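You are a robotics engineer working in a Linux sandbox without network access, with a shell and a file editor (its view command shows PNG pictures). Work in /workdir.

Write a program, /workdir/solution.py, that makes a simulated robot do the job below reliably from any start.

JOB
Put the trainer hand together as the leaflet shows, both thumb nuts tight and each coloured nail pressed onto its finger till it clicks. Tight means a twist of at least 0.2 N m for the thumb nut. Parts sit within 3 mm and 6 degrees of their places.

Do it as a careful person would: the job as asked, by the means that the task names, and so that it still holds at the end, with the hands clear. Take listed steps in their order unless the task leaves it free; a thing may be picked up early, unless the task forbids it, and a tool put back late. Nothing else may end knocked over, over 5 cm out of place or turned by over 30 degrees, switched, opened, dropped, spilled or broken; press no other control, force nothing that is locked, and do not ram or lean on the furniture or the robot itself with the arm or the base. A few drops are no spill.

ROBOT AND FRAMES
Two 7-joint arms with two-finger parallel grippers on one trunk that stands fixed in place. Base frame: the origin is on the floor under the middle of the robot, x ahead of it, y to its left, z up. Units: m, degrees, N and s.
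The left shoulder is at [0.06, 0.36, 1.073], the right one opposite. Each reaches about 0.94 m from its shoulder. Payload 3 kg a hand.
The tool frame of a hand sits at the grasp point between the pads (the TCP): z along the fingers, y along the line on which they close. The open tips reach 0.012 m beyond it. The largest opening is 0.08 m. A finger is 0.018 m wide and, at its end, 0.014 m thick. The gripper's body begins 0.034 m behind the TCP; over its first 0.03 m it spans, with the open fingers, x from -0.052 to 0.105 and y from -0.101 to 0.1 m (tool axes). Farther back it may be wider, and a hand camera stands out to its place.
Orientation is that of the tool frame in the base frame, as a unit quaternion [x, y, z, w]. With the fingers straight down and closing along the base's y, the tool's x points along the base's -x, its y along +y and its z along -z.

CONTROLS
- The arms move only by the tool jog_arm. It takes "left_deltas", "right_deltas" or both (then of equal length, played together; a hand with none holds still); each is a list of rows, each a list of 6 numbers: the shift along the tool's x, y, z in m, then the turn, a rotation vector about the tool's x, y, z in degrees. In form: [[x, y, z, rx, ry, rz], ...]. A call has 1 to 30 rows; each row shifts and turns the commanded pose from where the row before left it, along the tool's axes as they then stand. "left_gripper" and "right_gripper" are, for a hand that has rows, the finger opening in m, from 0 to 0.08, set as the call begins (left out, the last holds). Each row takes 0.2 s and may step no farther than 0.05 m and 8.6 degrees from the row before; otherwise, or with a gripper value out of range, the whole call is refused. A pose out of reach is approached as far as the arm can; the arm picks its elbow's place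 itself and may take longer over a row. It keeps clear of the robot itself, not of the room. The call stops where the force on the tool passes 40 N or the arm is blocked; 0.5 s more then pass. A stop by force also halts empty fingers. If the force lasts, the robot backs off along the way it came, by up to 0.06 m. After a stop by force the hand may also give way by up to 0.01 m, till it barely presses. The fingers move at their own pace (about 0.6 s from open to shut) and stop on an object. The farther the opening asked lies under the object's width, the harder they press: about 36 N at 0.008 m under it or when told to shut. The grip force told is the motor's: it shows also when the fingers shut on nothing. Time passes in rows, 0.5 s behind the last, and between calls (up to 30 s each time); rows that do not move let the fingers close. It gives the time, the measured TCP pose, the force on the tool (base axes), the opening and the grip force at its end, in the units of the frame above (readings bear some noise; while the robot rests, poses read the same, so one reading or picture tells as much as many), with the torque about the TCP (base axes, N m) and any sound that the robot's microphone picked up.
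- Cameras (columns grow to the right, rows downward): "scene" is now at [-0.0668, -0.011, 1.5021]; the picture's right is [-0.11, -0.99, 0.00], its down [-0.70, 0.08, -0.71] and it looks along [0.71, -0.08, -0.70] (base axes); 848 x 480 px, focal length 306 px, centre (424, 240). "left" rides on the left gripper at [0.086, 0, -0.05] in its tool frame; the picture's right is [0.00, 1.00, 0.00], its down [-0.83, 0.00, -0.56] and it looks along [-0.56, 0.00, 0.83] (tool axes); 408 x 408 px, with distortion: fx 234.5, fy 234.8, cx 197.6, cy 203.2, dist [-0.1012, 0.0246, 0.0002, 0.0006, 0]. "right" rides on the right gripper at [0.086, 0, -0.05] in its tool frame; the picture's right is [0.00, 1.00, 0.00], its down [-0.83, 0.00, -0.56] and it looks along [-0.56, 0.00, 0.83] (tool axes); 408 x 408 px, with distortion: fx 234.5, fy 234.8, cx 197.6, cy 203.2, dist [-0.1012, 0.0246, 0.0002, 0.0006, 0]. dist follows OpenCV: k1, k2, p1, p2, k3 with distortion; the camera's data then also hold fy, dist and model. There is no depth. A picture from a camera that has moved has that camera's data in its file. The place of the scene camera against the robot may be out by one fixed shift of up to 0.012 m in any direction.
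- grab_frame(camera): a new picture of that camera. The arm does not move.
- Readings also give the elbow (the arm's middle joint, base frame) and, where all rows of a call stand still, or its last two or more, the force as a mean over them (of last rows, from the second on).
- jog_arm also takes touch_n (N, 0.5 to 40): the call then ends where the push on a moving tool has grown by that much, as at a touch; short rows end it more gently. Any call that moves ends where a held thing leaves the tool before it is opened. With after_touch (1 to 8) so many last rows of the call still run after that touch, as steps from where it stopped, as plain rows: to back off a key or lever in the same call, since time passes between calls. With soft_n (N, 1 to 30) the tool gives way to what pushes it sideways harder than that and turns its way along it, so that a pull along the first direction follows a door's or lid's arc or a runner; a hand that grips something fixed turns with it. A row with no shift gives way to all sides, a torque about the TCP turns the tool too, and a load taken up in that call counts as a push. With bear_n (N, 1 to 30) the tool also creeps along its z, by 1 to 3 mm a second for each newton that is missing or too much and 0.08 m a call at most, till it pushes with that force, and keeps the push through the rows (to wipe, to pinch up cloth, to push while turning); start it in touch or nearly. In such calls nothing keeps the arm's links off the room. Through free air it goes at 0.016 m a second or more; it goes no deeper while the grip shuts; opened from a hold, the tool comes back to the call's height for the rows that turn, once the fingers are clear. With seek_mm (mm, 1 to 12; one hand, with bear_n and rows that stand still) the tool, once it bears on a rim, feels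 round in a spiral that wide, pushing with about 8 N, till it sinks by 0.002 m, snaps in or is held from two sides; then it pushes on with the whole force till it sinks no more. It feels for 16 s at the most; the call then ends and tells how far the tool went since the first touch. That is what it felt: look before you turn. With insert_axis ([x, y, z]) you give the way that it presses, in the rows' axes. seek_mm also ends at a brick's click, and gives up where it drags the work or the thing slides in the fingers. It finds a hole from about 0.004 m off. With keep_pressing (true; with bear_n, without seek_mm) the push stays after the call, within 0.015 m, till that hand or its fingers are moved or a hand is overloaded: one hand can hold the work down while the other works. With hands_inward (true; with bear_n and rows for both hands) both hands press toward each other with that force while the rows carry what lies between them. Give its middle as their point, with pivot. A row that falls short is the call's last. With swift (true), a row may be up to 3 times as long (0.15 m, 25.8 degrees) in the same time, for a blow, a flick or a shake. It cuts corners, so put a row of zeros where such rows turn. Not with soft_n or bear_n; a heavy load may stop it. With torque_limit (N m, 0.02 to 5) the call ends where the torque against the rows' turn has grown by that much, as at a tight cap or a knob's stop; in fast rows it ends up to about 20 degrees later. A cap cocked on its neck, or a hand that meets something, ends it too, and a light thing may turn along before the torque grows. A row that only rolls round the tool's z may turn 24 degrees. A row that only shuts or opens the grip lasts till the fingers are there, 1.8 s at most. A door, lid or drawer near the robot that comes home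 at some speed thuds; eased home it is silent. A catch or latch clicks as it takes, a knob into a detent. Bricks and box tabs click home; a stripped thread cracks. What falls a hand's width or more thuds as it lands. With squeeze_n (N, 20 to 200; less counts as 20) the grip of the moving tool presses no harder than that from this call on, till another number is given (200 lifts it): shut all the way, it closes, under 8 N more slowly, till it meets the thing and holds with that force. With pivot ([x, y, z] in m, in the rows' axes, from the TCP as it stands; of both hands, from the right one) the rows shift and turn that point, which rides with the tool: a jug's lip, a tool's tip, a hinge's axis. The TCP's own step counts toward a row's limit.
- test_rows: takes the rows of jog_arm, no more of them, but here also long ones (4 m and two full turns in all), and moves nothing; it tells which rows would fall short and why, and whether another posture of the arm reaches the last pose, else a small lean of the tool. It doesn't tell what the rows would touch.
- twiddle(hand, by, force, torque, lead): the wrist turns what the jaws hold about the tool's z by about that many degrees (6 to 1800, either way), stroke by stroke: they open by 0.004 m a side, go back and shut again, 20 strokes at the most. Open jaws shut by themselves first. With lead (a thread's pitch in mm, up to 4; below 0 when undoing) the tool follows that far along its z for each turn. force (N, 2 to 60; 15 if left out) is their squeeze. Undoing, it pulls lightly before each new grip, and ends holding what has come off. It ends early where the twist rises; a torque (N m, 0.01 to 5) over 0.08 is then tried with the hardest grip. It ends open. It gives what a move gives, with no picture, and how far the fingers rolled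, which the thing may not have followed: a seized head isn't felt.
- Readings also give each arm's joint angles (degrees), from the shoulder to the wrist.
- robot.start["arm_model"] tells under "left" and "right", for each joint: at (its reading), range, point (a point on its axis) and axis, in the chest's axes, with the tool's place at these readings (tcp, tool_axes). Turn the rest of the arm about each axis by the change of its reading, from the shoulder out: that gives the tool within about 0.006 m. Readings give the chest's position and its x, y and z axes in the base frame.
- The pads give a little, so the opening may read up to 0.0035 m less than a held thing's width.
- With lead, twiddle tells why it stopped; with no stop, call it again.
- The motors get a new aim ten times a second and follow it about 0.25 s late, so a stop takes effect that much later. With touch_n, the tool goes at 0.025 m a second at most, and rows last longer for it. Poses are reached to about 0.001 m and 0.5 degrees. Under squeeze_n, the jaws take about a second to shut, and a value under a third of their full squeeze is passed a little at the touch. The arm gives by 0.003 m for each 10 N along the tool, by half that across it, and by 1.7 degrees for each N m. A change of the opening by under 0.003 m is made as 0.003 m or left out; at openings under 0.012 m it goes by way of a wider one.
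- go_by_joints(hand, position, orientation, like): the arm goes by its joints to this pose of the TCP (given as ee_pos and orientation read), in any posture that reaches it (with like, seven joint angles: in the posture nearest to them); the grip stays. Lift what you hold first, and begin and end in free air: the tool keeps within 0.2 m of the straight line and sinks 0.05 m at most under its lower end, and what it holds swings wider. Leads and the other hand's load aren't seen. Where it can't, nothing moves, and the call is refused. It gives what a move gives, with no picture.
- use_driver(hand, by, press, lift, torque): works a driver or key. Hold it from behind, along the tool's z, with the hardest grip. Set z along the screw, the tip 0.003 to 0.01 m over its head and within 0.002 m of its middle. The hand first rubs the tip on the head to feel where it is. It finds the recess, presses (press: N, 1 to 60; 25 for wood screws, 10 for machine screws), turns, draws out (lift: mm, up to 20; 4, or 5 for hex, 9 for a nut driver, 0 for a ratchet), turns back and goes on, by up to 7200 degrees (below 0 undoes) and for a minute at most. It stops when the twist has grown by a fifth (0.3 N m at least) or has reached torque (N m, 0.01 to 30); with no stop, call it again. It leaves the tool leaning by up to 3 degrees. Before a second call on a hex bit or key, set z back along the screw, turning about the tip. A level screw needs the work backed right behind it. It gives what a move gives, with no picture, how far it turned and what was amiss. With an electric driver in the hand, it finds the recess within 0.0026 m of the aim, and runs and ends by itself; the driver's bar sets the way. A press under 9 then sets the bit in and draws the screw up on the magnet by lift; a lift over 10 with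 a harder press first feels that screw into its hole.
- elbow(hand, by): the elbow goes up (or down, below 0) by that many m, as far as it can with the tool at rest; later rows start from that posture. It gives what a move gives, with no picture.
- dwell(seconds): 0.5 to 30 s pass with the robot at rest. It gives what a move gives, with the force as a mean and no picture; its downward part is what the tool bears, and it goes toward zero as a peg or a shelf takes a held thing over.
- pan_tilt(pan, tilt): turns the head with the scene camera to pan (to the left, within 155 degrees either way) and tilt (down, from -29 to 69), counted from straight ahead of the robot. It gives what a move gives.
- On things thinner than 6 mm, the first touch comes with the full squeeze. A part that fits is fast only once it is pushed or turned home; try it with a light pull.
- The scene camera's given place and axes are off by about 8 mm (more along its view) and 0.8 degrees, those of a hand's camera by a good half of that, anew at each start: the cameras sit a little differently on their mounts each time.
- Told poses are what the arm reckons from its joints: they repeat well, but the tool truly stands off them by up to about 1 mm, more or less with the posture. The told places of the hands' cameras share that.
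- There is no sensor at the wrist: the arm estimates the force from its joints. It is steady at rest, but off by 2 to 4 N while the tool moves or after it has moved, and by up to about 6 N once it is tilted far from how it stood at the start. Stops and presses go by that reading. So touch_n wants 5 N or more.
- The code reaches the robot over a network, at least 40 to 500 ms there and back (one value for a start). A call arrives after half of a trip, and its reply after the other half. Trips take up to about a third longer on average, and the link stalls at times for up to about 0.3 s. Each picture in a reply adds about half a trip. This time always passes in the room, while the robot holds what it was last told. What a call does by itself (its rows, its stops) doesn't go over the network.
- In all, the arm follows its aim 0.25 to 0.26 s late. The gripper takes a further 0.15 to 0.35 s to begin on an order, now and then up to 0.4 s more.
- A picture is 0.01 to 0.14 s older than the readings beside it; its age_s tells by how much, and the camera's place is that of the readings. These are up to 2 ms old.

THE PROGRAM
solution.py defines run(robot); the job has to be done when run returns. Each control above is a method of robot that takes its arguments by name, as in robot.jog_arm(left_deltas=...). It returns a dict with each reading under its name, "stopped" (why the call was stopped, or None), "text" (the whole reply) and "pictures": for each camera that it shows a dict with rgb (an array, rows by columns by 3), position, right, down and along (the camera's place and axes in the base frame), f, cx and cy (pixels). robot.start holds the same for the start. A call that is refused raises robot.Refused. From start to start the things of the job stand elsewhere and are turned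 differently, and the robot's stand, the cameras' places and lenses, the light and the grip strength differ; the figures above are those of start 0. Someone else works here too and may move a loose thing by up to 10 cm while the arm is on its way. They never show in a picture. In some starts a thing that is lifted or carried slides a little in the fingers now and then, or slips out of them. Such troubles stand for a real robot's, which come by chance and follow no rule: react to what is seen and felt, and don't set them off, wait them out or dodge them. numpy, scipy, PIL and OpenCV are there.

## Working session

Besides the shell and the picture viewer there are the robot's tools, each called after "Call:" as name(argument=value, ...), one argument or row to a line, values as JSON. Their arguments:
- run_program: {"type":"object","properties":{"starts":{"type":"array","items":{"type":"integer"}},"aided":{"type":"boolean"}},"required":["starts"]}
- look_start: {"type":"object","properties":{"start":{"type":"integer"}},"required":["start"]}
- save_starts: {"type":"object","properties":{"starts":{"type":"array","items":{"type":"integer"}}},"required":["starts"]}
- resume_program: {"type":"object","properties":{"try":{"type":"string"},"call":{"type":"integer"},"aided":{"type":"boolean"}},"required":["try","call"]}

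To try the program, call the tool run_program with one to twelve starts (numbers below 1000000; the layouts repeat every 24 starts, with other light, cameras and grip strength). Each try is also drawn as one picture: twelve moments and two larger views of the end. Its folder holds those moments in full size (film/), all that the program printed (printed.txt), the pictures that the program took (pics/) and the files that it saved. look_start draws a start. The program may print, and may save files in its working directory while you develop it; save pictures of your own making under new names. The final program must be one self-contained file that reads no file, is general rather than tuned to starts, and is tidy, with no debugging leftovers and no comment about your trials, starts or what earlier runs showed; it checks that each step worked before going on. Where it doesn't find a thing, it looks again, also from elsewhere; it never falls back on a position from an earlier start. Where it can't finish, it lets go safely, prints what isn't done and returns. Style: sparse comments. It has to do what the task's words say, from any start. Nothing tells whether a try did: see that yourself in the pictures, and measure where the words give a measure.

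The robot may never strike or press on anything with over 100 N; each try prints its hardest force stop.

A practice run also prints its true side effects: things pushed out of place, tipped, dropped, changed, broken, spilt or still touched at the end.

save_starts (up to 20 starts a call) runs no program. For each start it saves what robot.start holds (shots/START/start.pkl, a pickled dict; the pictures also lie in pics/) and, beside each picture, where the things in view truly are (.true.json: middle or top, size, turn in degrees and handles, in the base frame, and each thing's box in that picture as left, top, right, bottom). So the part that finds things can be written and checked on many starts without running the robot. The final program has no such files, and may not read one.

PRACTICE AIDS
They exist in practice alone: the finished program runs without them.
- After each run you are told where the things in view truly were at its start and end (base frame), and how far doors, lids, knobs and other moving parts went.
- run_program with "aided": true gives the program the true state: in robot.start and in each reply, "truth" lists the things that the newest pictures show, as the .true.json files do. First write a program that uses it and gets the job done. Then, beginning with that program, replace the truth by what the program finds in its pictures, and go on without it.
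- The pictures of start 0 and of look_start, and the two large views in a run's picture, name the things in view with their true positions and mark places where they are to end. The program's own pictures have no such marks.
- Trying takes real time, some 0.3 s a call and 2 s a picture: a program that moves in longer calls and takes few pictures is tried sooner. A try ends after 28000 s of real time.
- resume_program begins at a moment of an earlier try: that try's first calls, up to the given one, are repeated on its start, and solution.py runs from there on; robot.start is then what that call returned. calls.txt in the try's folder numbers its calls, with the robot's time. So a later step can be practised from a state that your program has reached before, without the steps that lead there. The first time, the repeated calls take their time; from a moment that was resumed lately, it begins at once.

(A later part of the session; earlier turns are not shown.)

```bash
cd /workdir && ls && wc src/*.py && cat mk.sh && cat src/70_job.py
```

```text
__pycache__
dev
mk.sh
pics
runs
shots
solution.py
src
start0
tab.py
tmp
   86   246  1964 src/00_head.py
   70   440  3261 src/10_shapes.py
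  111   954  5965 src/12_parts.py
  306  1946 14769 src/20_vision.py
  110   805  5724 src/30_search.py
  142   912  7016 src/32_scene.py
  142   735  6212 src/40_arm.py
  404  2818 20661 src/50_plan.py
  243  1393 11915 src/60_moves.py
  425  2225 20195 src/70_job.py
 2039 12474 97682 total
#!/bin/bash
# mk.sh [dev files...] : build solution.py
cd /workdir; cat src/*.py "$@" > solution.py; python3 -m py_compile solution.py && wc -l solution.py


# ---------------------------------------------------------------- the job

# Where to feel for a pin, in mm along and across the finger.
PIN_SPOTS = [(0, 0), (1.4, 0), (-1.4, 0), (0, 1.2), (0, -1.2)]


class Job(Workplace):

    def pick(self, hold):
        """Takes a part, after a last look at it, and lifts it clear."""
        arm, part = hold.arm, hold.part
        part.tried.append(hold.G)
        views = self.sight(arm, backed_off(hold.start, 0.028), part.T[:3, 3] if part.host else None, hold.opening)
        others = self.scene.around(part.centre, part.shape, part)
        upright = np.abs(part.T[2, :3])
        sigma = sigmas(2 - (1.3 if len(views) > 1 else 1.9) * upright, 0.1 + 2 * upright)
        fit = Fit([(part.shape, ALONE)], part.T, views, sigma, CLOSE, others)
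        shift = put(fit.T, part.shape.centre) - part.centre
        if fit.count > 40 and (fit.score < 0.35 or np.linalg.norm(shift) > 0.005):
            raise Trouble(f'the {part.name} has moved')
        start = fit.T @ inv(part.T) @ hold.start
        self.grasp(hold, raised(start, -shift[2]))
        hold.G = hold.G @ exp(log(inv(start) @ arm.at) * (1, 0, 1, 0, 1, 0))  # the pads set the rest right
        arm.load, part.last, part.T = hold, part.centre, None
        if arm.go(raised(arm.aim, 0.015), step=0.005, touch_n=15):
            part.T, part.fast = fit.T, part.is_nail
            self.let_go(arm, hold.opening)
            raise Trouble(f'the {part.name} is caught')

    def grasp(self, hold, T):
        arm = hold.arm
        if self.lower(arm, T, backed_off(T, 0.008)) > 0.002:
            arm.fly(backed_off(arm.aim, 0.03))
            raise Trouble(f'something is in the way of the jaws at the {hold.part.name}')
        arm.set_jaws(0)
        if not hold.width - 0.0045 < arm.gap < hold.width + 0.002:
            self.let_go(arm, hold.opening)
            raise Trouble(f'the jaws shut badly on the {hold.part.name}')

    def lower(self, arm, goal, *through, step=0.003):
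        """Goes down by touch and leaves the tool unloaded; tells how far above the goal it was stopped."""
        free = arm.force[2]
        stopped = through and arm.go(*through, step=0.005, touch_n=8) or arm.go(goal, step=step, touch_n=7)
        short = arm.at[2, 3] - goal[2, 3] if stopped else 0
        if stopped:
            self.ease(arm, free)
        return short

    def ease(self, arm, free, spare=0.0007):
        rise = 0.0003 * max(arm.force[2] - free, 0) + spare
        if rise > 0.0006:
            arm.go(raised(arm.aim, rise))

    def press(self, arm, force, free, floor):
        """Presses straight down, step by step, until something clicks or the force is reached."""
        clicks = arm.clicks
        for _ in range(18):
            lack = force - (arm.force[2] - free)
            if arm.clicks > clicks or lack < 1 or arm.at[2, 3] < floor:
                return
            if arm.go(raised(arm.aim, -np.clip(lack / 3000, 0.0008, 0.0025)), rest=2):
                return

    def let_go(self, arm, opening):
        arm.load = None
        arm.set_jaws(opening)
        arm.fly(backed_off(arm.aim, 0.025), step=0.02)

    def look_in_hand(self, hold, view):
        """Measures how the part sits in the jaws; it takes a clearly better fit to believe that it has slid."""
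        shape, closing = hold.part.shape, np.abs(hold.G[:3, 1])
        others, best = self.scene.around(hold.arm.at[:3, 3], shape), None
        for mm, degrees, reaches in ((0.3, 0.5, CLOSE[1:]), (1.5, 5, CLOSE), (5, 6, (12, 8) + CLOSE)):
            sigma = sigmas(mm - (mm - 0.3) * closing, (0.7 if hold.square else 5) + degrees * closing)
            fit = Fit([(shape, ALONE)], inv(hold.G), [view], sigma, reaches, others, put(hold.G, 0.008 * Z), held=True)
            if best is None or fit.score > best.score + (0.03 if best.count > 105 else 0.04 + 7 / max(best.count, 30)):
                best = fit
        if best.score > 0.45:
            hold.G = inv(best.T)

    def plan(self, part, T=None):
        """The best way to take a part straight to its place, if there is one, and all holds on it."""
        relief = self.relief(part)
        part = part if T is None else part.put_at(T)
        options = [holds(arm, part, relief) for arm in self.arms]
        ways = [best_release(held, self.scene.base, relief) for held in options]
        return min(filter(None, ways), key=lambda way: way[1].cost, default=None), sorted(sum(options, []), key=lambda hold: hold.cost)

    def bring(self, part):
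        """Takes a part to its place, or else makes it easier to take."""
        scene, relief = self.scene, self.relief(part)
        way, options = self.plan(part)
        nudge = None if way else roll_over(scene, self.arms, part, relief)
        if len(part.tried) > 2 or not (nudge or options):
            nudge = draw_clear(scene, self.arms, part, relief) or nudge
        elif not (nudge or way) and options[0].cost > 14:
            nudge = draw_clear(scene, self.arms, part, relief, options[0].cost - 4)
        if nudge:
            self.nudge(part, nudge)
        elif way:
            if self.gauge is not way[0].arm:
                self.check_base(way[0].arm)
            self.pick(way[0])
            self.place(*way)
        elif options:
            hold = self.best_to_right(options)
            self.pick(hold)
            if not hold.square:
                self.look_in_hand(hold, hold.arm.look())
            self.put_down(self.hand_over(hold) if needs_turning(hold) else hold)
        else:
            raise Lost(f'the jaws cannot get at the {part.name}')

    def nudge(self, part, nudge):
        arm = nudge.arm
        self.travel(arm, raised(nudge.start, 0.012), 0)
        arm.go(raised(nudge.start, -0.003), step=0.002, touch_n=5)
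        arm.go(pose(nudge.shift) @ arm.aim, step=0.003, bear_n=5)
        part.T, part.tried = nudge.result, []
        arm.fly(raised(arm.aim, 0.025))

    def best_to_right(self, options):
        """The hold from which a part is best turned upright."""
        options = sorted(options, key=lambda hold: hold.cost + (20 if needs_turning(hold) else 0.12 * max(lean(hold.G) - 23, 0)))
        weighed = set()
        for hold in options:
            kind = (hold.arm.side, *np.round(hold.G[:2, 3] / 0.004), *np.round(hold.G[:2, 0] * 2))
            if kind not in weighed and (not needs_turning(hold) or counter_hold(hold, self.other(hold.arm))):
                return hold
            weighed.add(kind)
        return options[0]

    def hand_over(self, hold):
        """The other arm takes the part from its top."""
        giver, taker = hold.arm, self.other(hold.arm)
        self.travel(giver, giving_pose(giver))
        self.look_in_hand(hold, giver.look())
        counter = counter_hold(hold, taker)
        if counter is None:
            return hold
        T = giver.at @ inv(hold.G) @ counter.G
        self.travel(taker, T @ pose((0, 0, -0.08)), counter.width + 0.016, alone=False)
        if not taker.go(T, step=0.01, touch_n=10) or apart(taker.at, T)[0] < 0.003:
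            taker.set_jaws(0)
        if counter.width - 0.0045 < taker.gap < counter.width + 0.002:
            hold, leaving, opening = counter, giver, hold.width + 0.016
        else:
            leaving, opening = taker, counter.width + 0.016
        leaving.load, hold.arm.load = None, hold
        leaving.set_jaws(opening)
        leaving.fly(leaving.aim @ pose((0, 0, -0.08)), step=0.02)
        hold.part.last = hold.arm.at[:3, 3]
        return hold

    def put_down(self, hold):
        """Leaves a held part on free ground, if possible where it can then be taken straight to its place."""
        arm, part, scene, relief = hold.arm, hold.part, self.scene, self.relief()
        near = put(scene.base, part.seat[:3, 3])
        for upright, margin in ((True, 8), (False, 20), (False, 8)):
            ways = put_downs(hold, flat_places(scene, relief, part.shape, margin), relief, near, upright)
            if ways:
                break
        else:
            raise Trouble(f'there is no room to put the {part.name} down')
        best, weighed = (np.inf, ways[0]), []
        for way in ways if upright else []:
            if len(weighed) < 24 and way[0].cost + 2 < best[0] and all(np.abs(way[1] - T).max() > 0.045 for T in weighed):
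                weighed.append(way[1])
                onward = self.plan(part, way[1])[0]
                best = min(best, (way[0].cost + onward[1].cost if onward else np.inf, way), key=lambda pair: pair[0])
        release, place = best[1]
        T = release.goal @ hold.G
        self.travel(arm, raised(T, 0.014))
        self.lower(arm, T)
        part.T, part.tried = place, []
        self.let_go(arm, hold.width + release.play)

    def take_aim(self, hold, T):
        """Measures a held part and its seat from T; tells whether the seat is about where it was."""
        arm, part, scene = hold.arm, hold.part, self.scene
        views = self.sight(arm, T, put(scene.base, part.seat[:3, 3]) if part.host else None)
        part.last = arm.at[:3, 3]
        self.look_in_hand(hold, views[-1])
        held = cv2.dilate(views[-1].cover([(part.shape.solids, arm.at @ inv(hold.G))]), np.ones((9, 9), np.uint8))
        for view in views:
            view.open[held > 0] = 0
        if part.host:
            return self.track_host(part, views)
        fit = scene.fit_base(views, sigmas((2, 2, 0.1), (0.02, 0.02, 1)), scene.loose())
        return fit.count < 100 or fit.score > 0.25

    def place(self, hold, release):
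        """Puts a held part onto its stud or pin, or drops it onto its peg from just above."""
        arm, part, scene = hold.arm, hold.part, self.scene
        spots, checked = list(PIN_SPOTS) if part.is_finger else [(0, 0)] * 2, False
        for _ in range(len(spots) + 3):
            hover, before = max(part.entry + 0.006 - release.goal[2, 3], 0.004), hold.G
            T = scene.base @ part.seat @ release.goal @ hold.G
            if not self.take_aim(hold, raised(T, 0.028 if part.host else hover)) and not checked:
                self.check_base(self.other(arm))
                checked = True
                continue
            distance, angle = apart(before, hold.G)
            if distance > 0.002 or angle > 3 or checked:
                way = best_release([hold], scene.base, self.relief())
                if way is None:
                    break
                hover, release = max(hover + release.goal[2, 3] - way[1].goal[2, 3], 0.004), way[1]
            T = scene.base @ part.seat @ flat(*spots.pop(0), 0) @ release.goal @ hold.G
            if part.is_nail:
                arm.poise(T)
            else:
                self.travel(arm, raised(T, hover))
            if part.is_nail or self.thread(hold, T, hover):
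                part.T, part.tried = scene.base @ raised(part.seat, THREAD * MM * (part.shape is NUT)), []
                return self.let_go(arm, hold.width + release.play)
            arm.go(raised(T, hover), step=0.005)
            if not spots:
                break
        self.put_down(hold)

    def thread(self, hold, T, hover):
        """Lowers a held part; tells whether its hole has found the stud or pin."""
        arm, free = hold.arm, hold.arm.force[2]
        short = self.lower(arm, T)
        if hold.part.is_finger:
            return max(short, arm.at[2, 3] - T[2, 3]) < 0.0012
        if short > 0.002:
            arm.jog([STILL] * 2, bear_n=8, seek_mm=4, insert_axis=(-arm.aim[2, :3]).tolist())
            self.ease(arm, free, max(T[2, 3] - arm.at[2, 3], 0.0007))
        return arm.at[2, 3] < T[2, 3] + max(hover - 0.010, 0.0025)

    def press_home(self, nail):
        """Presses on a nail that lies on its peg with the shut jaws; tells whether it clicked."""
        touch = wipe(self.arms, nail, np.zeros(3), nail.T, self.relief(nail))
        if touch is None:
            return False
        arm, clicks = touch.arm, touch.arm.clicks
        self.travel(arm, raised(touch.start, 0.012), 0)
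        arm.go(raised(touch.start, 0.003), rest=3)
        self.press(arm, 32, arm.force[2], touch.start[2, 3] - 0.008)
        arm.go(raised(touch.start, 0.025), step=0.01)
        return arm.clicks > clicks

    def tighten(self, nut):
        """Runs a nut down its stud; tells whether it came tight."""
        scene = self.scene
        height = max((inv(scene.base @ nut.seat) @ nut.T)[2, 3], 0)

        def grip(arm, tilt):
            middle = put(scene.base @ nut.seat, (height + 0.0087) * Z)
            yaw = heading(middle - arm.shoulder) - 45 * arm.sign
            return pose(middle) @ leaned(arm, middle, tilt, yaw) @ pose((0, 0, -0.0083 + tilt * 0.00008))

        stances = [(arm, tilt) for tilt in range(0, 25, 2) for arm in (self.active, self.other(self.active))]
        arm, tilt = next(((arm, tilt) for arm, tilt in stances if arm.reaches(grip(arm, tilt), 0.003)), (None, 0))
        if arm is None:
            raise Lost(f'the {nut.name} is out of reach')
        if self.gauge is not arm:
            self.check_base(arm)
        T = grip(arm, tilt)
        self.travel(arm, raised(T, 0.016), 0.038)
        if self.lower(arm, T) > 0.003:
            raise Trouble(f'something is in the way of the jaws at the {nut.name}')
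        tight, floor = False, T[2, 3] - height - 0.0018
        for _ in range(5):
            turns = (arm.at[2, 3] - floor) / MM
            if tight or turns < 0.3:
                break
            stopped = arm.call('twiddle', hand=arm.side, by=float(min(360 * turns, 1800)), force=15, torque=0.33, lead=1)
            tight = 'torque asked' in (stopped or '')
            arm.resync()
        nut.T = scene.base @ raised(nut.seat, max(arm.at[2, 3] - floor - 0.0018, 0))
        self.let_go(arm, 0.038)
        return tight

    def misplacement(self, part):
        """How far a part is off its seat: sideways and upward in m, tilted and turned in degrees."""
        off = inv(self.scene.base @ part.seat) @ part.T
        shifts = [put(off, k * part.shape.centre) - k * part.shape.centre for k in range(3 if part.is_finger else 2)]
        headings = heading(np.array([off, inv(self.scene.base @ part.drawn) @ part.T])[:, :3, 0])
        twist = min(np.abs(wrap(headings - spin)).max() for spin in part.shape.spins)
        return max(np.hypot(*shift[:2]) for shift in shifts[:2]), max(shift[2] for shift in shifts), lean(off @ DOWN), twist

    def is_on(self, part):
        """Whether a part sits on its stud, pin or peg, though it may not be fast yet."""
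        if part.shape is NUT:
            limits = 0.0035, 0.011, 40, 180
        elif part.is_nail:
            limits = (0.004, 0.005, 25, 10) if part.fast else (0.0018, 0.004, 9, 4.5)
        else:
            limits = 0.0045, 0.003, 25 if part.is_finger else 7, 5
        return bool(np.all(np.less(self.misplacement(part), limits)))

    def settle(self, part):
        part.placed, part.mounted = levelled(inv(self.scene.base) @ part.T, part.drawn[2, 3]), True

    def review(self, part):
        """Measures a mounted part anew; it counts as loose again if it has left its place."""
        part.mounted, part.T = False, self.scene.base @ part.placed
        if self.confirm(part) and self.is_on(part):
            self.settle(part)

    def mount(self, part):
        """Gets one part into its place, and sees that it is."""
        pressed = False
        for _ in range(10):
            try:
                self.locate(part)
                if not self.is_on(part) or (pressed and not part.fast):
                    part.fast = pressed = False
                    self.bring(part)
                elif part.shape is NUT and not (part.fast and self.misplacement(part)[1] < 0.003):
                    part.fast = self.tighten(part)
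                elif part.is_nail and not part.fast:
                    part.fast, pressed = self.press_home(part), True
                else:
                    return self.settle(part)
            except Trouble as trouble:
                print(trouble)
                self.recover()

    def recover(self, tries=3):
        """Frees the arms and puts down what they still hold."""
        try:
            for arm in self.arms:
                if apart(arm.aim, arm.home)[0] > 0.02:
                    arm.go(raised(arm.aim, 0.02), step=0.01)
            for arm in self.arms:
                if arm.load and self.gauge is None:
                    self.check_base(self.other(arm))
                if arm.load:
                    self.put_down(arm.load)
        except Trouble:
            if tries == 1:
                raise
            self.recover(tries - 1)

    def draw_base_near(self):
        """Slides the base by a cradle until the upright tool reaches its studs and finger tips."""
        scene = self.scene
        for _ in range(4):
            shift = base_shift(scene, self.arms)
            if np.linalg.norm(shift) < 0.008:
                return
            relief, middle, options = self.relief(), put(scene.base, BASE.extras[0].centre), []
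            for pin, angle, length, _, _ in DIGITS.values():
                cradle = Part('base', CRADLE, flat(*pin, 0, angle) @ flat(length - CRADLE_FROM_TIP, 0, 0))
                cradle.T = scene.base @ cradle.seat
                lever = abs(np.cross(cradle.centre - middle, unit(shift))[2])
                options += [(hold.cost + lever / 0.008, hold) for arm in self.arms for hold in holds(arm, cradle, relief)
                            if hold.square and arm.reaches(pose(shift) @ hold.start)]
            if not options:
                return
            hold = min(options, key=lambda pair: pair[0])[1]
            arm, known = hold.arm, scene.base
            try:
                self.check_base(arm)
                if apart(known, scene.base)[0] > 0.005:
                    continue
                T = scene.base @ inv(known) @ hold.start
                self.travel(arm, backed_off(T, 0.028), hold.opening)
                self.grasp(hold, T)
                arm.go(pose(shift) @ T, step=0.008, touch_n=25)
                scene.base = pose((arm.at[:3, 3] - T[:3, 3]) * (1, 1, 0)) @ scene.base
                self.let_go(arm, hold.opening)
            except Trouble as trouble:
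                print(trouble)
                self.recover()
            self.check_base(arm)

    def do_step(self, parts):
        """Mounts the parts of one of the leaflet's steps; tells whether all are in place."""
        for _ in range(3):
            for part in parts:
                try:
                    if not part.mounted:
                        self.mount(part)
                except Lost as loss:
                    print(loss)
            for part in parts:
                try:
                    if part.mounted and (part.is_finger or part.is_nail):
                        self.review(part)
                except Trouble as trouble:
                    print(trouble)
                    self.recover()
            if all(part.mounted for part in parts):
                return True
        return False

    def assemble(self):
        self.survey()
        self.draw_base_near()
        for step in self.scene.steps:
            if not self.do_step(step):
                return
        for nail in self.scene.steps[-1]:
            self.review(nail.host)

    def leave(self):
        """Sets down what is still held and takes both hands away."""
        for arm in self.arms:
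            try:
                if arm.load:
                    opening = arm.load.width + 0.008
                    self.lower(arm, raised(arm.aim, TABLE - arm.aim[2, 3]), step=0.005)
                    self.let_go(arm, opening)
                self.travel(arm, arm.home, alone=False)
            except Trouble as trouble:
                print(trouble)
                arm.go(raised(arm.aim, 0.08), step=0.02)


def run(robot):
    job = Job(robot)
    try:
        job.assemble()
    except (Trouble, Lost, robot.Refused) as reason:
        print('Stopped:', reason)
    job.leave()
    left = [part.name for part in job.scene.parts if not part.mounted]
    print('Not done: ' + ', '.join(left) if left else 'The trainer hand is together.')
```

```bash
cd /workdir && cat src/50_plan.py
```

```text
# ---------------------------------------------------------------- room for the gripper

REAR = 0.925
MOST_TILT = 46


def lattice(x0, x1, y0, y1, z0, z1, step):
    """Points all over the faces of a box."""
    axes = [np.linspace(a, b, int(np.ceil((b - a) / step)) + 1) for a, b in ((x0, x1), (y0, y1), (z0, z1))]
    points = np.stack(np.meshgrid(*axes), -1).reshape(-1, 3)
    return points[((points == (x0, y0, z0)) | (points == (x1, y1, z1))).any(1)] * MM


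def both_jaws(points):
    return np.vstack([points, points * (1, -1, 1)]), np.repeat([0.5, -0.5], len(points))


TIPS = both_jaws(np.vstack([lattice(-9, 9, 0, 14, 12.4, 12.4, 3), lattice(-9, 9, 0, 14.5, -5, 8, 4.6)]))
KNUCKLES = both_jaws(np.vstack([lattice(-10, 10, 11, 18 + k, -10 - 1.4 * k, -10 - 1.4 * k, 7) for k in (0, 4, 8)]))
BODY = np.vstack([lattice(-21, 21, -101, 101, -34, -34, 8), lattice(-32, 32, -101, 101, -90, -44, 12),
                  lattice(-52, -30, -20, 20, -82, -43, 11), lattice(72, 110, -16, 16, -85, -47, 10),
                  lattice(-55, 75, -55, 55, -260, -100, 45)])


@functools.lru_cache(maxsize=200)
def top_view(shape, placed):
    """The first cell of a placed shape and the heights of its top from there on."""
    T = np.frombuffer(placed).reshape(4, 4)
    cells = (put(T, shape.corners)[:, :2] - Relief.ORIGIN) / MM
    first = np.floor(cells.min(0)).astype(int)
    heights = np.zeros(np.ceil(cells.max(0)).astype(int) - first + 1, np.float32)
    for solid in shape.solids:
        cells = (put(T, solid.corners)[:, :2] - Relief.ORIGIN) / MM - first
        window = tuple(slice(int(a), int(b) + 1) for a, b in zip(cells.min(0), cells.max(0)))
        xy = (np.mgrid[window].reshape(2, -1).T + first) * MM + Relief.ORIGIN
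        enter, leave = solid.pierce(put(inv(T), np.c_[xy, np.full(len(xy), 2.0)]), -T[2, :3])
        heights[window] = np.maximum(heights[window], np.where(enter < leave, 2.0 - enter, 0).reshape(heights[window].shape))
    return first, heights


class Relief:
    """Heights on a millimetre grid. The back of the table, behind these things and the left-out ones, counts as taken."""

    ORIGIN, SIZE = np.array([0.35, -0.8]), (800, 1600)

    def __init__(self, things, left_out=()):
        x, y = (start + np.arange(n) * MM for start, n in zip(self.ORIGIN, self.SIZE))
        H = np.full(self.SIZE, TABLE, np.float32)
        for shape, T in things:
            (i, j), heights = top_view(shape, T.tobytes())
            window = H[max(i, 0):i + len(heights), max(j, 0):j + heights.shape[1]]
            if window.shape == heights.shape:
                np.maximum(window, heights, out=window)
        last = np.where(H > TABLE + MM, x[:, None], 0).max(0)
        for points in (put(T, shape.corners) for shape, T in left_out):
            last = np.maximum(last, points[:, 0].max() * (y > points[:, 1].min()) * (y < points[:, 1].max()))
        wedge = TABLE + np.minimum(1.6 * (x[:, None] - np.maximum(REAR, ndimage.maximum_filter1d(last, 121) + 0.02)), 0.33)
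        H = np.maximum(H, wedge.astype(np.float32))
        self.layers = {m: cv2.dilate(H, cv2.getStructuringElement(cv2.MORPH_ELLIPSE, (2 * m + 1,) * 2)) for m in (1, 3, 6)}
        self.layers[0] = H

    def under(self, points, margin=0):
        cells = np.clip(np.rint((points[..., :2] - self.ORIGIN) / MM).astype(np.int32), 0, np.array(self.SIZE) - 1)
        return self.layers[margin][cells[..., 0], cells[..., 1]]

    def room(self, poses, points, margin, sides=0, gaps=0):
        """How far each pose could sink before one of these points touches."""
        least = np.empty(len(poses))
        gaps = np.broadcast_to(gaps, len(poses))
        for k in range(0, len(poses), 500):
            T = poses[k:k + 500]
            spread = (gaps[k:k + 500, None] * sides)[..., None] * T[:, None, :3, 1]
            world = points @ T[:, :3, :3].transpose(0, 2, 1) + T[:, None, :3, 3] + spread
            least[k:k + 500] = (world[..., 2] - self.under(world, margin)).min(1)
        return least

    def jaw_room(self, poses, gaps, margin=1):
        return np.minimum(self.room(poses, TIPS[0], margin, TIPS[1], gaps),
                          self.room(poses, KNUCKLES[0], max(margin, 3), KNUCKLES[1], gaps) - MM)

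    def tool_room(self, poses, gaps, margin=1):
        return np.minimum(self.jaw_room(poses, gaps, margin), self.room(poses, BODY, 6) - 2 * MM)

    def jaw_play(self, poses, widths, plays):
        """The widest play that the jaws have around a part, the room under the tool, and a cost for both."""
        room = self.jaw_room(poses, widths + plays[0] * MM)
        free = np.flatnonzero(room > 0.3 * MM)
        room[free] = np.minimum(room[free], self.room(poses[free], BODY, 6) - 2 * MM)
        play, free = np.full(len(poses), float(plays[0])), np.flatnonzero(room > 0.3 * MM)
        cost = np.where(room > 0.3 * MM, 0.9 * np.maximum(2.5 - room / MM, 0) + 1.2 * len(plays), np.inf)
        for wider, margin in [(p, 1) for p in plays[1:]] + [(plays[-1], 3)]:
            free = free[self.jaw_room(poses[free], widths[free] + wider * MM, margin) > np.minimum(room[free], 2 * MM) - 0.2 * MM]
            play[free] = wider
            cost[free] -= 1.2
        return play * MM, room, cost


# ---------------------------------------------------------------- grips

SINKS = {12: 3, 11.5: 2.2, 11: 1.5, 10: 0.8, 8.5: 0.3, 7: 0, 5: 0}


@functools.lru_cache(maxsize=None)
def grips(shape):
    """Every way to pinch a shape: the tool's poses in its frame, the widths, the costs, and which hold it square."""
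    pitches = np.array([turn(Y, pitch) for pitch in np.arange(0, 360, 7.5)])[:, None]
    poses, rows = [], []
    for (k, (*point, closing, width, cost)), sign, roll in itertools.product(
            enumerate(shape.pinches + shape.rough), (1, -1), (0, 8, -8, 16, -16)):
        ahead, skew = X if closing[2] else -Z, abs(np.sin(np.radians(roll))) * width / 2
        frame = pose(np.array(point) * MM, np.c_[np.cross(sign * closing, ahead), sign * closing, ahead])
        sinks = np.array([turn(X, roll) @ pose((0, 0, (skew - sink) * MM)) for sink in SINKS])
        poses.append((frame @ pitches @ sinks).reshape(-1, 4, 4))
        square = k < len(shape.pinches) and (roll == 0 or shape in NAILS.values())
        rows += [((width + 0.05 * abs(roll)) * MM, cost + 0.35 * abs(roll) + c, square) for c in SINKS.values()] * len(pitches)
    G, (widths, costs, square) = np.vstack(poses), np.array(rows).T
    return G, widths, costs, square > 0


def fouls(shape, G, gap):
    """Whether the gripper at G would run into the part that it is to take."""
    points = put(G, np.vstack([BODY, TIPS[0] + np.outer(TIPS[1], Y) * gap]))
    low, high = shape.corners.min(0) - 0.005, shape.corners.max(0) + 0.005
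    near = np.flatnonzero(((points > low) & (points < high)).all(1))
    return (near < len(BODY)).any() or any((points[near] @ solid.normals.T < solid.offsets).all(1).any() for solid in shape.pieces)


def lean(T):
    return np.degrees(np.arccos(np.clip(-T[..., 2, 2], -1, 1)))


def leaned(arm, target, degrees, yaw):
    """A downward rotation whose top leans toward the arm's shoulder."""
    return turn(unit(np.cross(Z, arm.shoulder - target)), degrees) @ turn(Z, yaw) @ DOWN


def strain(arm, T, per_degree=0.05):
    """A cost for leaning the tool, twisting the wrist and stretching the arm."""
    stretch, _, twist = arm.stance(T)
    cost = per_degree * lean(T) + np.maximum(lean(T) - 25, 0) / 6 + np.maximum(stretch - 0.69, 0) / 0.008
    cost += twist / 150 + np.maximum(twist - 120, 0) / 15
    return np.where(arm.reaches(T, 0.002) & (lean(T) < MOST_TILT), cost, np.inf)


@dataclass
class Hold:
    """A grip on a part. G is the tool's pose in the part's frame, start its pose in the room as the jaws shut."""
    arm: Arm
    part: Part
    G: np.ndarray
    width: float
    cost: float
    square: bool = True
    start: np.ndarray = None
    opening: float = 0.0
    room: float = 0.0


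@dataclass
class Release:
    """Where a held part is let go (seen from its seat, if it goes there), and how much wider than it the jaws open."""
    goal: np.ndarray
    play: float
    cost: float


def holds(arm, part, relief):
    """The ways in which an arm can take a part from where it lies, best first."""
    G, widths, costs, square = grips(part.shape)
    T = part.T @ G
    costs = costs + strain(arm, T)
    G, T, widths, costs, square = (column[np.isfinite(costs)] for column in (G, T, widths, costs, square))
    for tried in part.tried:
        costs += 2.5 * (np.abs(G - tried)[:, :3, :3].max((1, 2)) < 0.1) * (np.abs(G - tried)[:, :3, 3].max(1) < 0.004)
    play, room, tight = relief.jaw_play(T, widths, (4, 7, 12))
    return [Hold(arm, part, G[i], widths[i], costs[i] + tight[i], square[i], T[i], widths[i] + play[i], room[i])
            for i in np.argsort(costs + tight)[:min(1500, np.isfinite(tight).sum())] if not fouls(part.shape, G[i], widths[i] + 0.002)]


def ways_in(part):
    """Poses, in the frame of its seat, from which a part drops into place, with costs."""
    if part.is_finger:
        return [(flat(0, 0, lift) @ about(3 * MM * Z, turn(Y, -tip_up)), cost)
                for lift, tip_up, cost in ((2, 3, 0), (3.5, 8, 1), (5, 12, 4))]
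    if part.is_nail:
        return [(flat(0, 0, 6.3), 0)]
    lifts = [THREAD] if part.shape is NUT else [0.5, 4, 8, 12, 16, 20]
    return [(flat(0, 0, lift, spin), 0.4 * (lift - lifts[0])) for spin in part.shape.spins for lift in lifts]


def best_release(options, base, relief):
    """Of several holds on one part, the one that best puts it in its place, and how."""
    options = [hold for hold in options if hold.square]
    if not options:
        return None
    arm, part, G = options[0].arm, options[0].part, np.array([hold.G for hold in options])[:, None]
    ways, costs = (np.array(column) for column in zip(*ways_in(part)))
    T = base @ part.seat @ ways @ G
    total = np.array([hold.cost for hold in options])[:, None] + costs
    total += strain(arm, T, 0.3 if part.is_nail or part.shape is NUT else 0.05)
    if part.is_nail:
        total[lean(T) > 25] = np.inf
    if part.is_finger:
        total += 1.5 * (G[..., 0, 0] > 0)  # the camera would not see the eye
    able, play = np.isfinite(total), np.zeros(total.shape)
    widths = np.array([hold.width for hold in options])[np.nonzero(able)[0]]
    play[able], _, tight = relief.jaw_play(T[able], widths, (3, 6))
    total[able] += tight
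    i, k = np.unravel_index(total.argmin(), total.shape)
    return (options[i], Release(ways[k], play[i, k], total[i, k])) if np.isfinite(total[i, k]) else None


# ---------------------------------------------------------------- putting a part down for a new grip

def flat_places(scene, relief, shape, margin=8):
    """Level poses of a part on flat ground that is free for some mm around."""
    low, high = shape.corners.min(0) / MM - margin, shape.corners.max(0) / MM + margin
    feet = lattice(low[0], high[0], low[1], high[1], 0, 0, 9) - shape.centre * (1, 1, 0)
    places = np.array([turn(Z, yaw) for yaw in range(0, 360, 30)])[:, None].repeat(15 * 41, 1)
    places[..., :2, 3] = np.stack(np.meshgrid(np.linspace(0.57, 0.85, 15), np.linspace(-0.5, 0.5, 41)), -1).reshape(-1, 2)
    places = places.reshape(-1, 4, 4)
    world = feet @ places[:, :3, :3].transpose(0, 2, 1) + places[:, None, :3, 3]
    places[:, 2, 3] = relief.under(world).min(1)
    even = (relief.under(world, 6).max(1) < places[:, 2, 3] + MM) & (places[:, 2, 3] < TABLE + 0.016)
    return places[even & scene.on_table(world).all(1)] @ pose(-shape.centre * (1, 1, 0))


def rights_itself(shape):
    """The tilt, in degrees, from which a part still falls upright."""
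    return 62 if shape is NUT else 55 if shape in NAILS.values() else 42 if shape in FINGERS.values() else 40


def needs_turning(hold):
    return lean(hold.G) > 120


def put_downs(hold, places, relief, near, upright):
    """Ways to leave a held part, upright or else as it is held, best first, each with the pose it ends in."""
    shape, found = hold.part.shape, []
    axis, angle = unit(tilt_of(hold.G) + 1e-6 * X), lean(hold.G)
    tilts = {max(angle - most, 0) for most in (35, 29, 23, 12, 0)} if upright else {90 * round(angle / 90), angle}
    for tilt in sorted(tilts):
        if upright and tilt > rights_itself(shape):
            continue
        tipped = about(shape.centre, turn(axis, -tilt))
        goals = places @ raised(tipped, MM - put(tipped, shape.corners)[:, 2].min())
        cost = strain(hold.arm, goals @ hold.G) + np.linalg.norm(goals[:, :2, 3] - near[:2], axis=1) / 0.08 + 0.12 * tilt * upright
        order = np.argsort(cost)[:min(500, np.isfinite(cost).sum())]
        play = 0.012 if tilt > 40 else 0.006
        drop = np.maximum(2 - relief.tool_room(goals[order] @ hold.G, hold.width + play, 3) / MM, 0)
        found += [(Release(raised(goals[k], d * MM), play, hold.cost + cost[k] + 0.5 * d), (places if upright else goals)[k])
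                  for k, d in zip(order, drop) if d < (6 if tilt > 20 else 10)]
    return sorted(found, key=lambda way: way[0].cost)


def clash(hold, G, width):
    """Whether jaws at G would run into those of a hold."""
    tips = put(inv(hold.G) @ G, TIPS[0] + np.outer(TIPS[1], Y) * (width + 0.004))
    x, y, z = np.abs(tips[:, 0]), np.abs(tips[:, 1]) - hold.width / 2, tips[:, 2]
    return ((x < 0.0108) & (y > -0.002) & (y < 0.02) & (z < 0.0145)).any()


def counter_hold(hold, taker):
    """The best grip from the part's top with which the other arm can take it over, face to face."""
    G, widths, costs, square = grips(hold.part.shape)
    able = square & (G[:, :3, 2] @ hold.G[:3, 2] < -0.95) & (lean(G) < 16)
    G, widths, costs = G[able], widths[able], costs[able]
    twist = taker.stance(giving_pose(hold.arm) @ inv(hold.G) @ G)[2]
    costs = costs + twist / 60 + 0.1 * lean(G)
    for i in np.argsort(costs):
        if twist[i] < 140 and not clash(hold, G[i], widths[i]):
            return Hold(taker, hold.part, G[i], widths[i], costs[i])
    return None


def giving_pose(arm):
    return flat(655, 7 * arm.sign, 950) @ turn(X, -90 * arm.sign) @ DOWN


# ---------------------------------------------------------------- moving a part with shut jaws

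@dataclass
class Nudge:
    """The shut tool sets out from start and moves by shift; the part is then expected at result."""
    arm: Arm
    start: np.ndarray
    shift: np.ndarray
    result: np.ndarray
    cost: float


def is_clear(scene, relief, part, shift):
    """Whether a part can slide that far."""
    halfway = [(a + b) / 2 for solid in part.shape.solids for a, b in itertools.combinations(solid.corners[::7], 2)]
    points = put(part.T, np.vstack([part.shape.corners, *halfway]))
    way = points + np.linspace(0, 1, 15)[:, None, None] * shift
    room = (points[:, 2] - relief.under(way, 1)).min(1)
    return room.min() > min(room[0], 0) - 0.0015 and scene.on_table(way[-1]).all()


def wipe(arms, part, shift, result, relief, by_edge=False):
    """The best way to stand the shut jaws on top of a part and draw it along; by their rear edge alone they tip it."""
    corners, ahead = put(part.T, part.shape.points), unit(shift)
    top = corners[corners[:, 2] > corners[:, 2].max() - 0.004]
    point = np.r_[(top[:, :2].min(0) + top[:, :2].max(0)) / 2, top[:, 2].max()]
    best = None
    for arm in arms:
        yaws = heading(ahead) + np.arange(0, 360, 90 if by_edge else 15)
        T = np.array([leaned(arm, point, tilt, yaw) for tilt in range(0, 41, 4) for yaw in yaws])
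        tips = TIPS[0] @ T[:, :3, :3].transpose(0, 2, 1)
        lowest = tips[..., 2] < tips[..., 2].min(1, keepdims=True) + MM
        middle = (tips * lowest[..., None]).sum(1) / lowest.sum(1)[:, None]
        rear = np.where(lowest, (tips - middle[:, None]) @ ahead, 0).min(1)
        T[:, :3, 3] = point - middle + np.outer(0.0005 - rear if by_edge else np.minimum(-0.0045 - rear, 0), ahead)
        room = np.min([relief.tool_room(pose(t * shift) @ T, 0) for t in (0, 0.5, 1)], 0)
        cost = np.where(room > 0.0015, strain(arm, T, 0.15) + strain(arm, pose(shift) @ T) + np.maximum(5 - room / MM, 0), np.inf)
        if cost.min() < (best.cost if best else np.inf):
            best = Nudge(arm, T[cost.argmin()], shift, result, cost.min())
    return best


def roll_over(scene, arms, part, relief):
    """A nudge that tips a part from its side onto its underside."""
    up = part.T[:3, 2]
    ahead = unit(-up * (1, 1, 0))
    if abs(up[2]) > 0.4 or 90 not in part.shape.rests or not is_clear(scene, relief, part, 0.017 * ahead):
        return None
    result = pose(0.013 * ahead) @ about(part.centre, turn(np.cross(Z, ahead), 90)) @ part.T
    return wipe(arms, part, 0.014 * ahead, result, relief, by_edge=True)


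def free_shifts(scene, part, relief):
    """The slides that a part has room for: along and across itself or the board near it."""
    board = min(scene.boards.values(), key=lambda T: np.linalg.norm(T[:3, 3] - part.centre), default=ALONE)
    angles = np.r_[heading(part.T[:3, 0]) + np.arange(0, 360, 45), heading(board[:3, 0]) + np.arange(0, 360, 90)]
    shifts = [distance * turn(Z, angle)[:3, 0] for distance in (0.012, 0.025, 0.05, 0.08, 0.105) for angle in angles]
    return [shift for shift in shifts if is_clear(scene, relief, part, shift)]


def draw_clear(scene, arms, part, relief, to_beat=np.inf):
    """A nudge after which a hold costs less than to_beat; failing all holds, one that opens a way toward the robot."""
    def grasping(arm, moved):
        return min((hold.cost for hold in holds(arm, moved, relief) if hold.cost < to_beat), default=np.inf)

    def nearing(arm, moved):
        ends = [moved.centre + shift for shift in [0] + free_shifts(scene, moved, relief)]
        gain = np.linalg.norm(part.centre - arm.shoulder) - np.linalg.norm(ends - arm.shoulder, axis=1).min()
        return (0.1 - min(gain, 0.1)) / 0.004 if gain > 0.03 and to_beat == np.inf else np.inf

    nudges = [wipe(arms, part, shift, pose(shift) @ part.T, relief) for shift in free_shifts(scene, part, relief)]
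    for onward in (grasping, nearing):
        best, least = None, np.inf
        for nudge in filter(None, nudges):
            cost = nudge.cost + np.linalg.norm(nudge.shift) / 0.012
            if cost < least:
                cost += onward(nudge.arm, part.put_at(nudge.result))
            if cost < least:
                best, least = nudge, cost
        if best:
            return best
    return None


# ---------------------------------------------------------------- where the base has to stand

def base_shift(scene, arms):
    """How to slide the base so that the upright tool reaches its studs and finger tips."""
    shifts = np.stack(np.meshgrid(np.arange(-0.15, 0.03, 0.005), np.arange(-0.1, 0.101, 0.005), [0]), -1).reshape(-1, 3)
    shifts = np.vstack([np.zeros(3), shifts])
    cost = np.linalg.norm(shifts, axis=1) / 0.04 + 1.5 * shifts.any(1)
    for part in scene.parts:
        T = np.tile(DOWN, (len(shifts), 1, 1))
        T[:, :3, 3] = put(scene.base @ part.seat, part.shape.centre + 0.011 * Z) + shifts
        leans = [np.maximum(arm.stance(T)[0] - 0.696, 0) / 0.0036 for arm in arms]
        bringer = leans[int(part.T is not None and part.centre[1] < 0)]
        if part.shape is NUT:
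            cost += 2.5 * np.min(leans, 0) + 0.1 * bringer
        else:
            cost += np.minimum((0.4 if part.is_nail else 0.06) * bringer, 5)
        if part.shape in (CUSHION, PALM, BACK):
            cost += 2 * np.maximum(bringer - 14, 0)
    corners = put(scene.base, BASE.extras[0].corners)
    fixed, loose = (Relief(things).layers[0] > TABLE + MM for things in (scene.boards.items(), scene.loose()))
    distance = ndimage.distance_transform_edt(~loose)

    def swept(margin, *moves):
        ring = (np.vstack([corners + move for move in moves])[:, 1::-1] - Relief.ORIGIN[::-1]) / MM
        mask = cv2.fillConvexPoly(np.zeros(Relief.SIZE, np.uint8), cv2.convexHull(np.rint(ring).astype(np.int32)), 1)
        return cv2.dilate(mask, np.ones((2 * margin + 1,) * 2, np.uint8)) > 0

    new, best = ~swept(4, 0), (np.inf, np.zeros(3))
    for k in np.argsort(cost):
        moved = corners + shifts[k]
        if cost[k] >= best[0]:
            break
        if k and (moved[:, 0] < np.polyval(scene.edge, moved[:, 1]) + 0.003).any():
            continue
        way = swept(3, 0, shifts[k]) & new
        if not (way & fixed).any():
            crowding = max(24 - distance[swept(0, shifts[k])].min(), 0) / 4
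            best = min(best, (cost[k] + crowding + 0.02 * (way & loose).sum(), shifts[k]), key=lambda pair: pair[0])
    return best[1]
```

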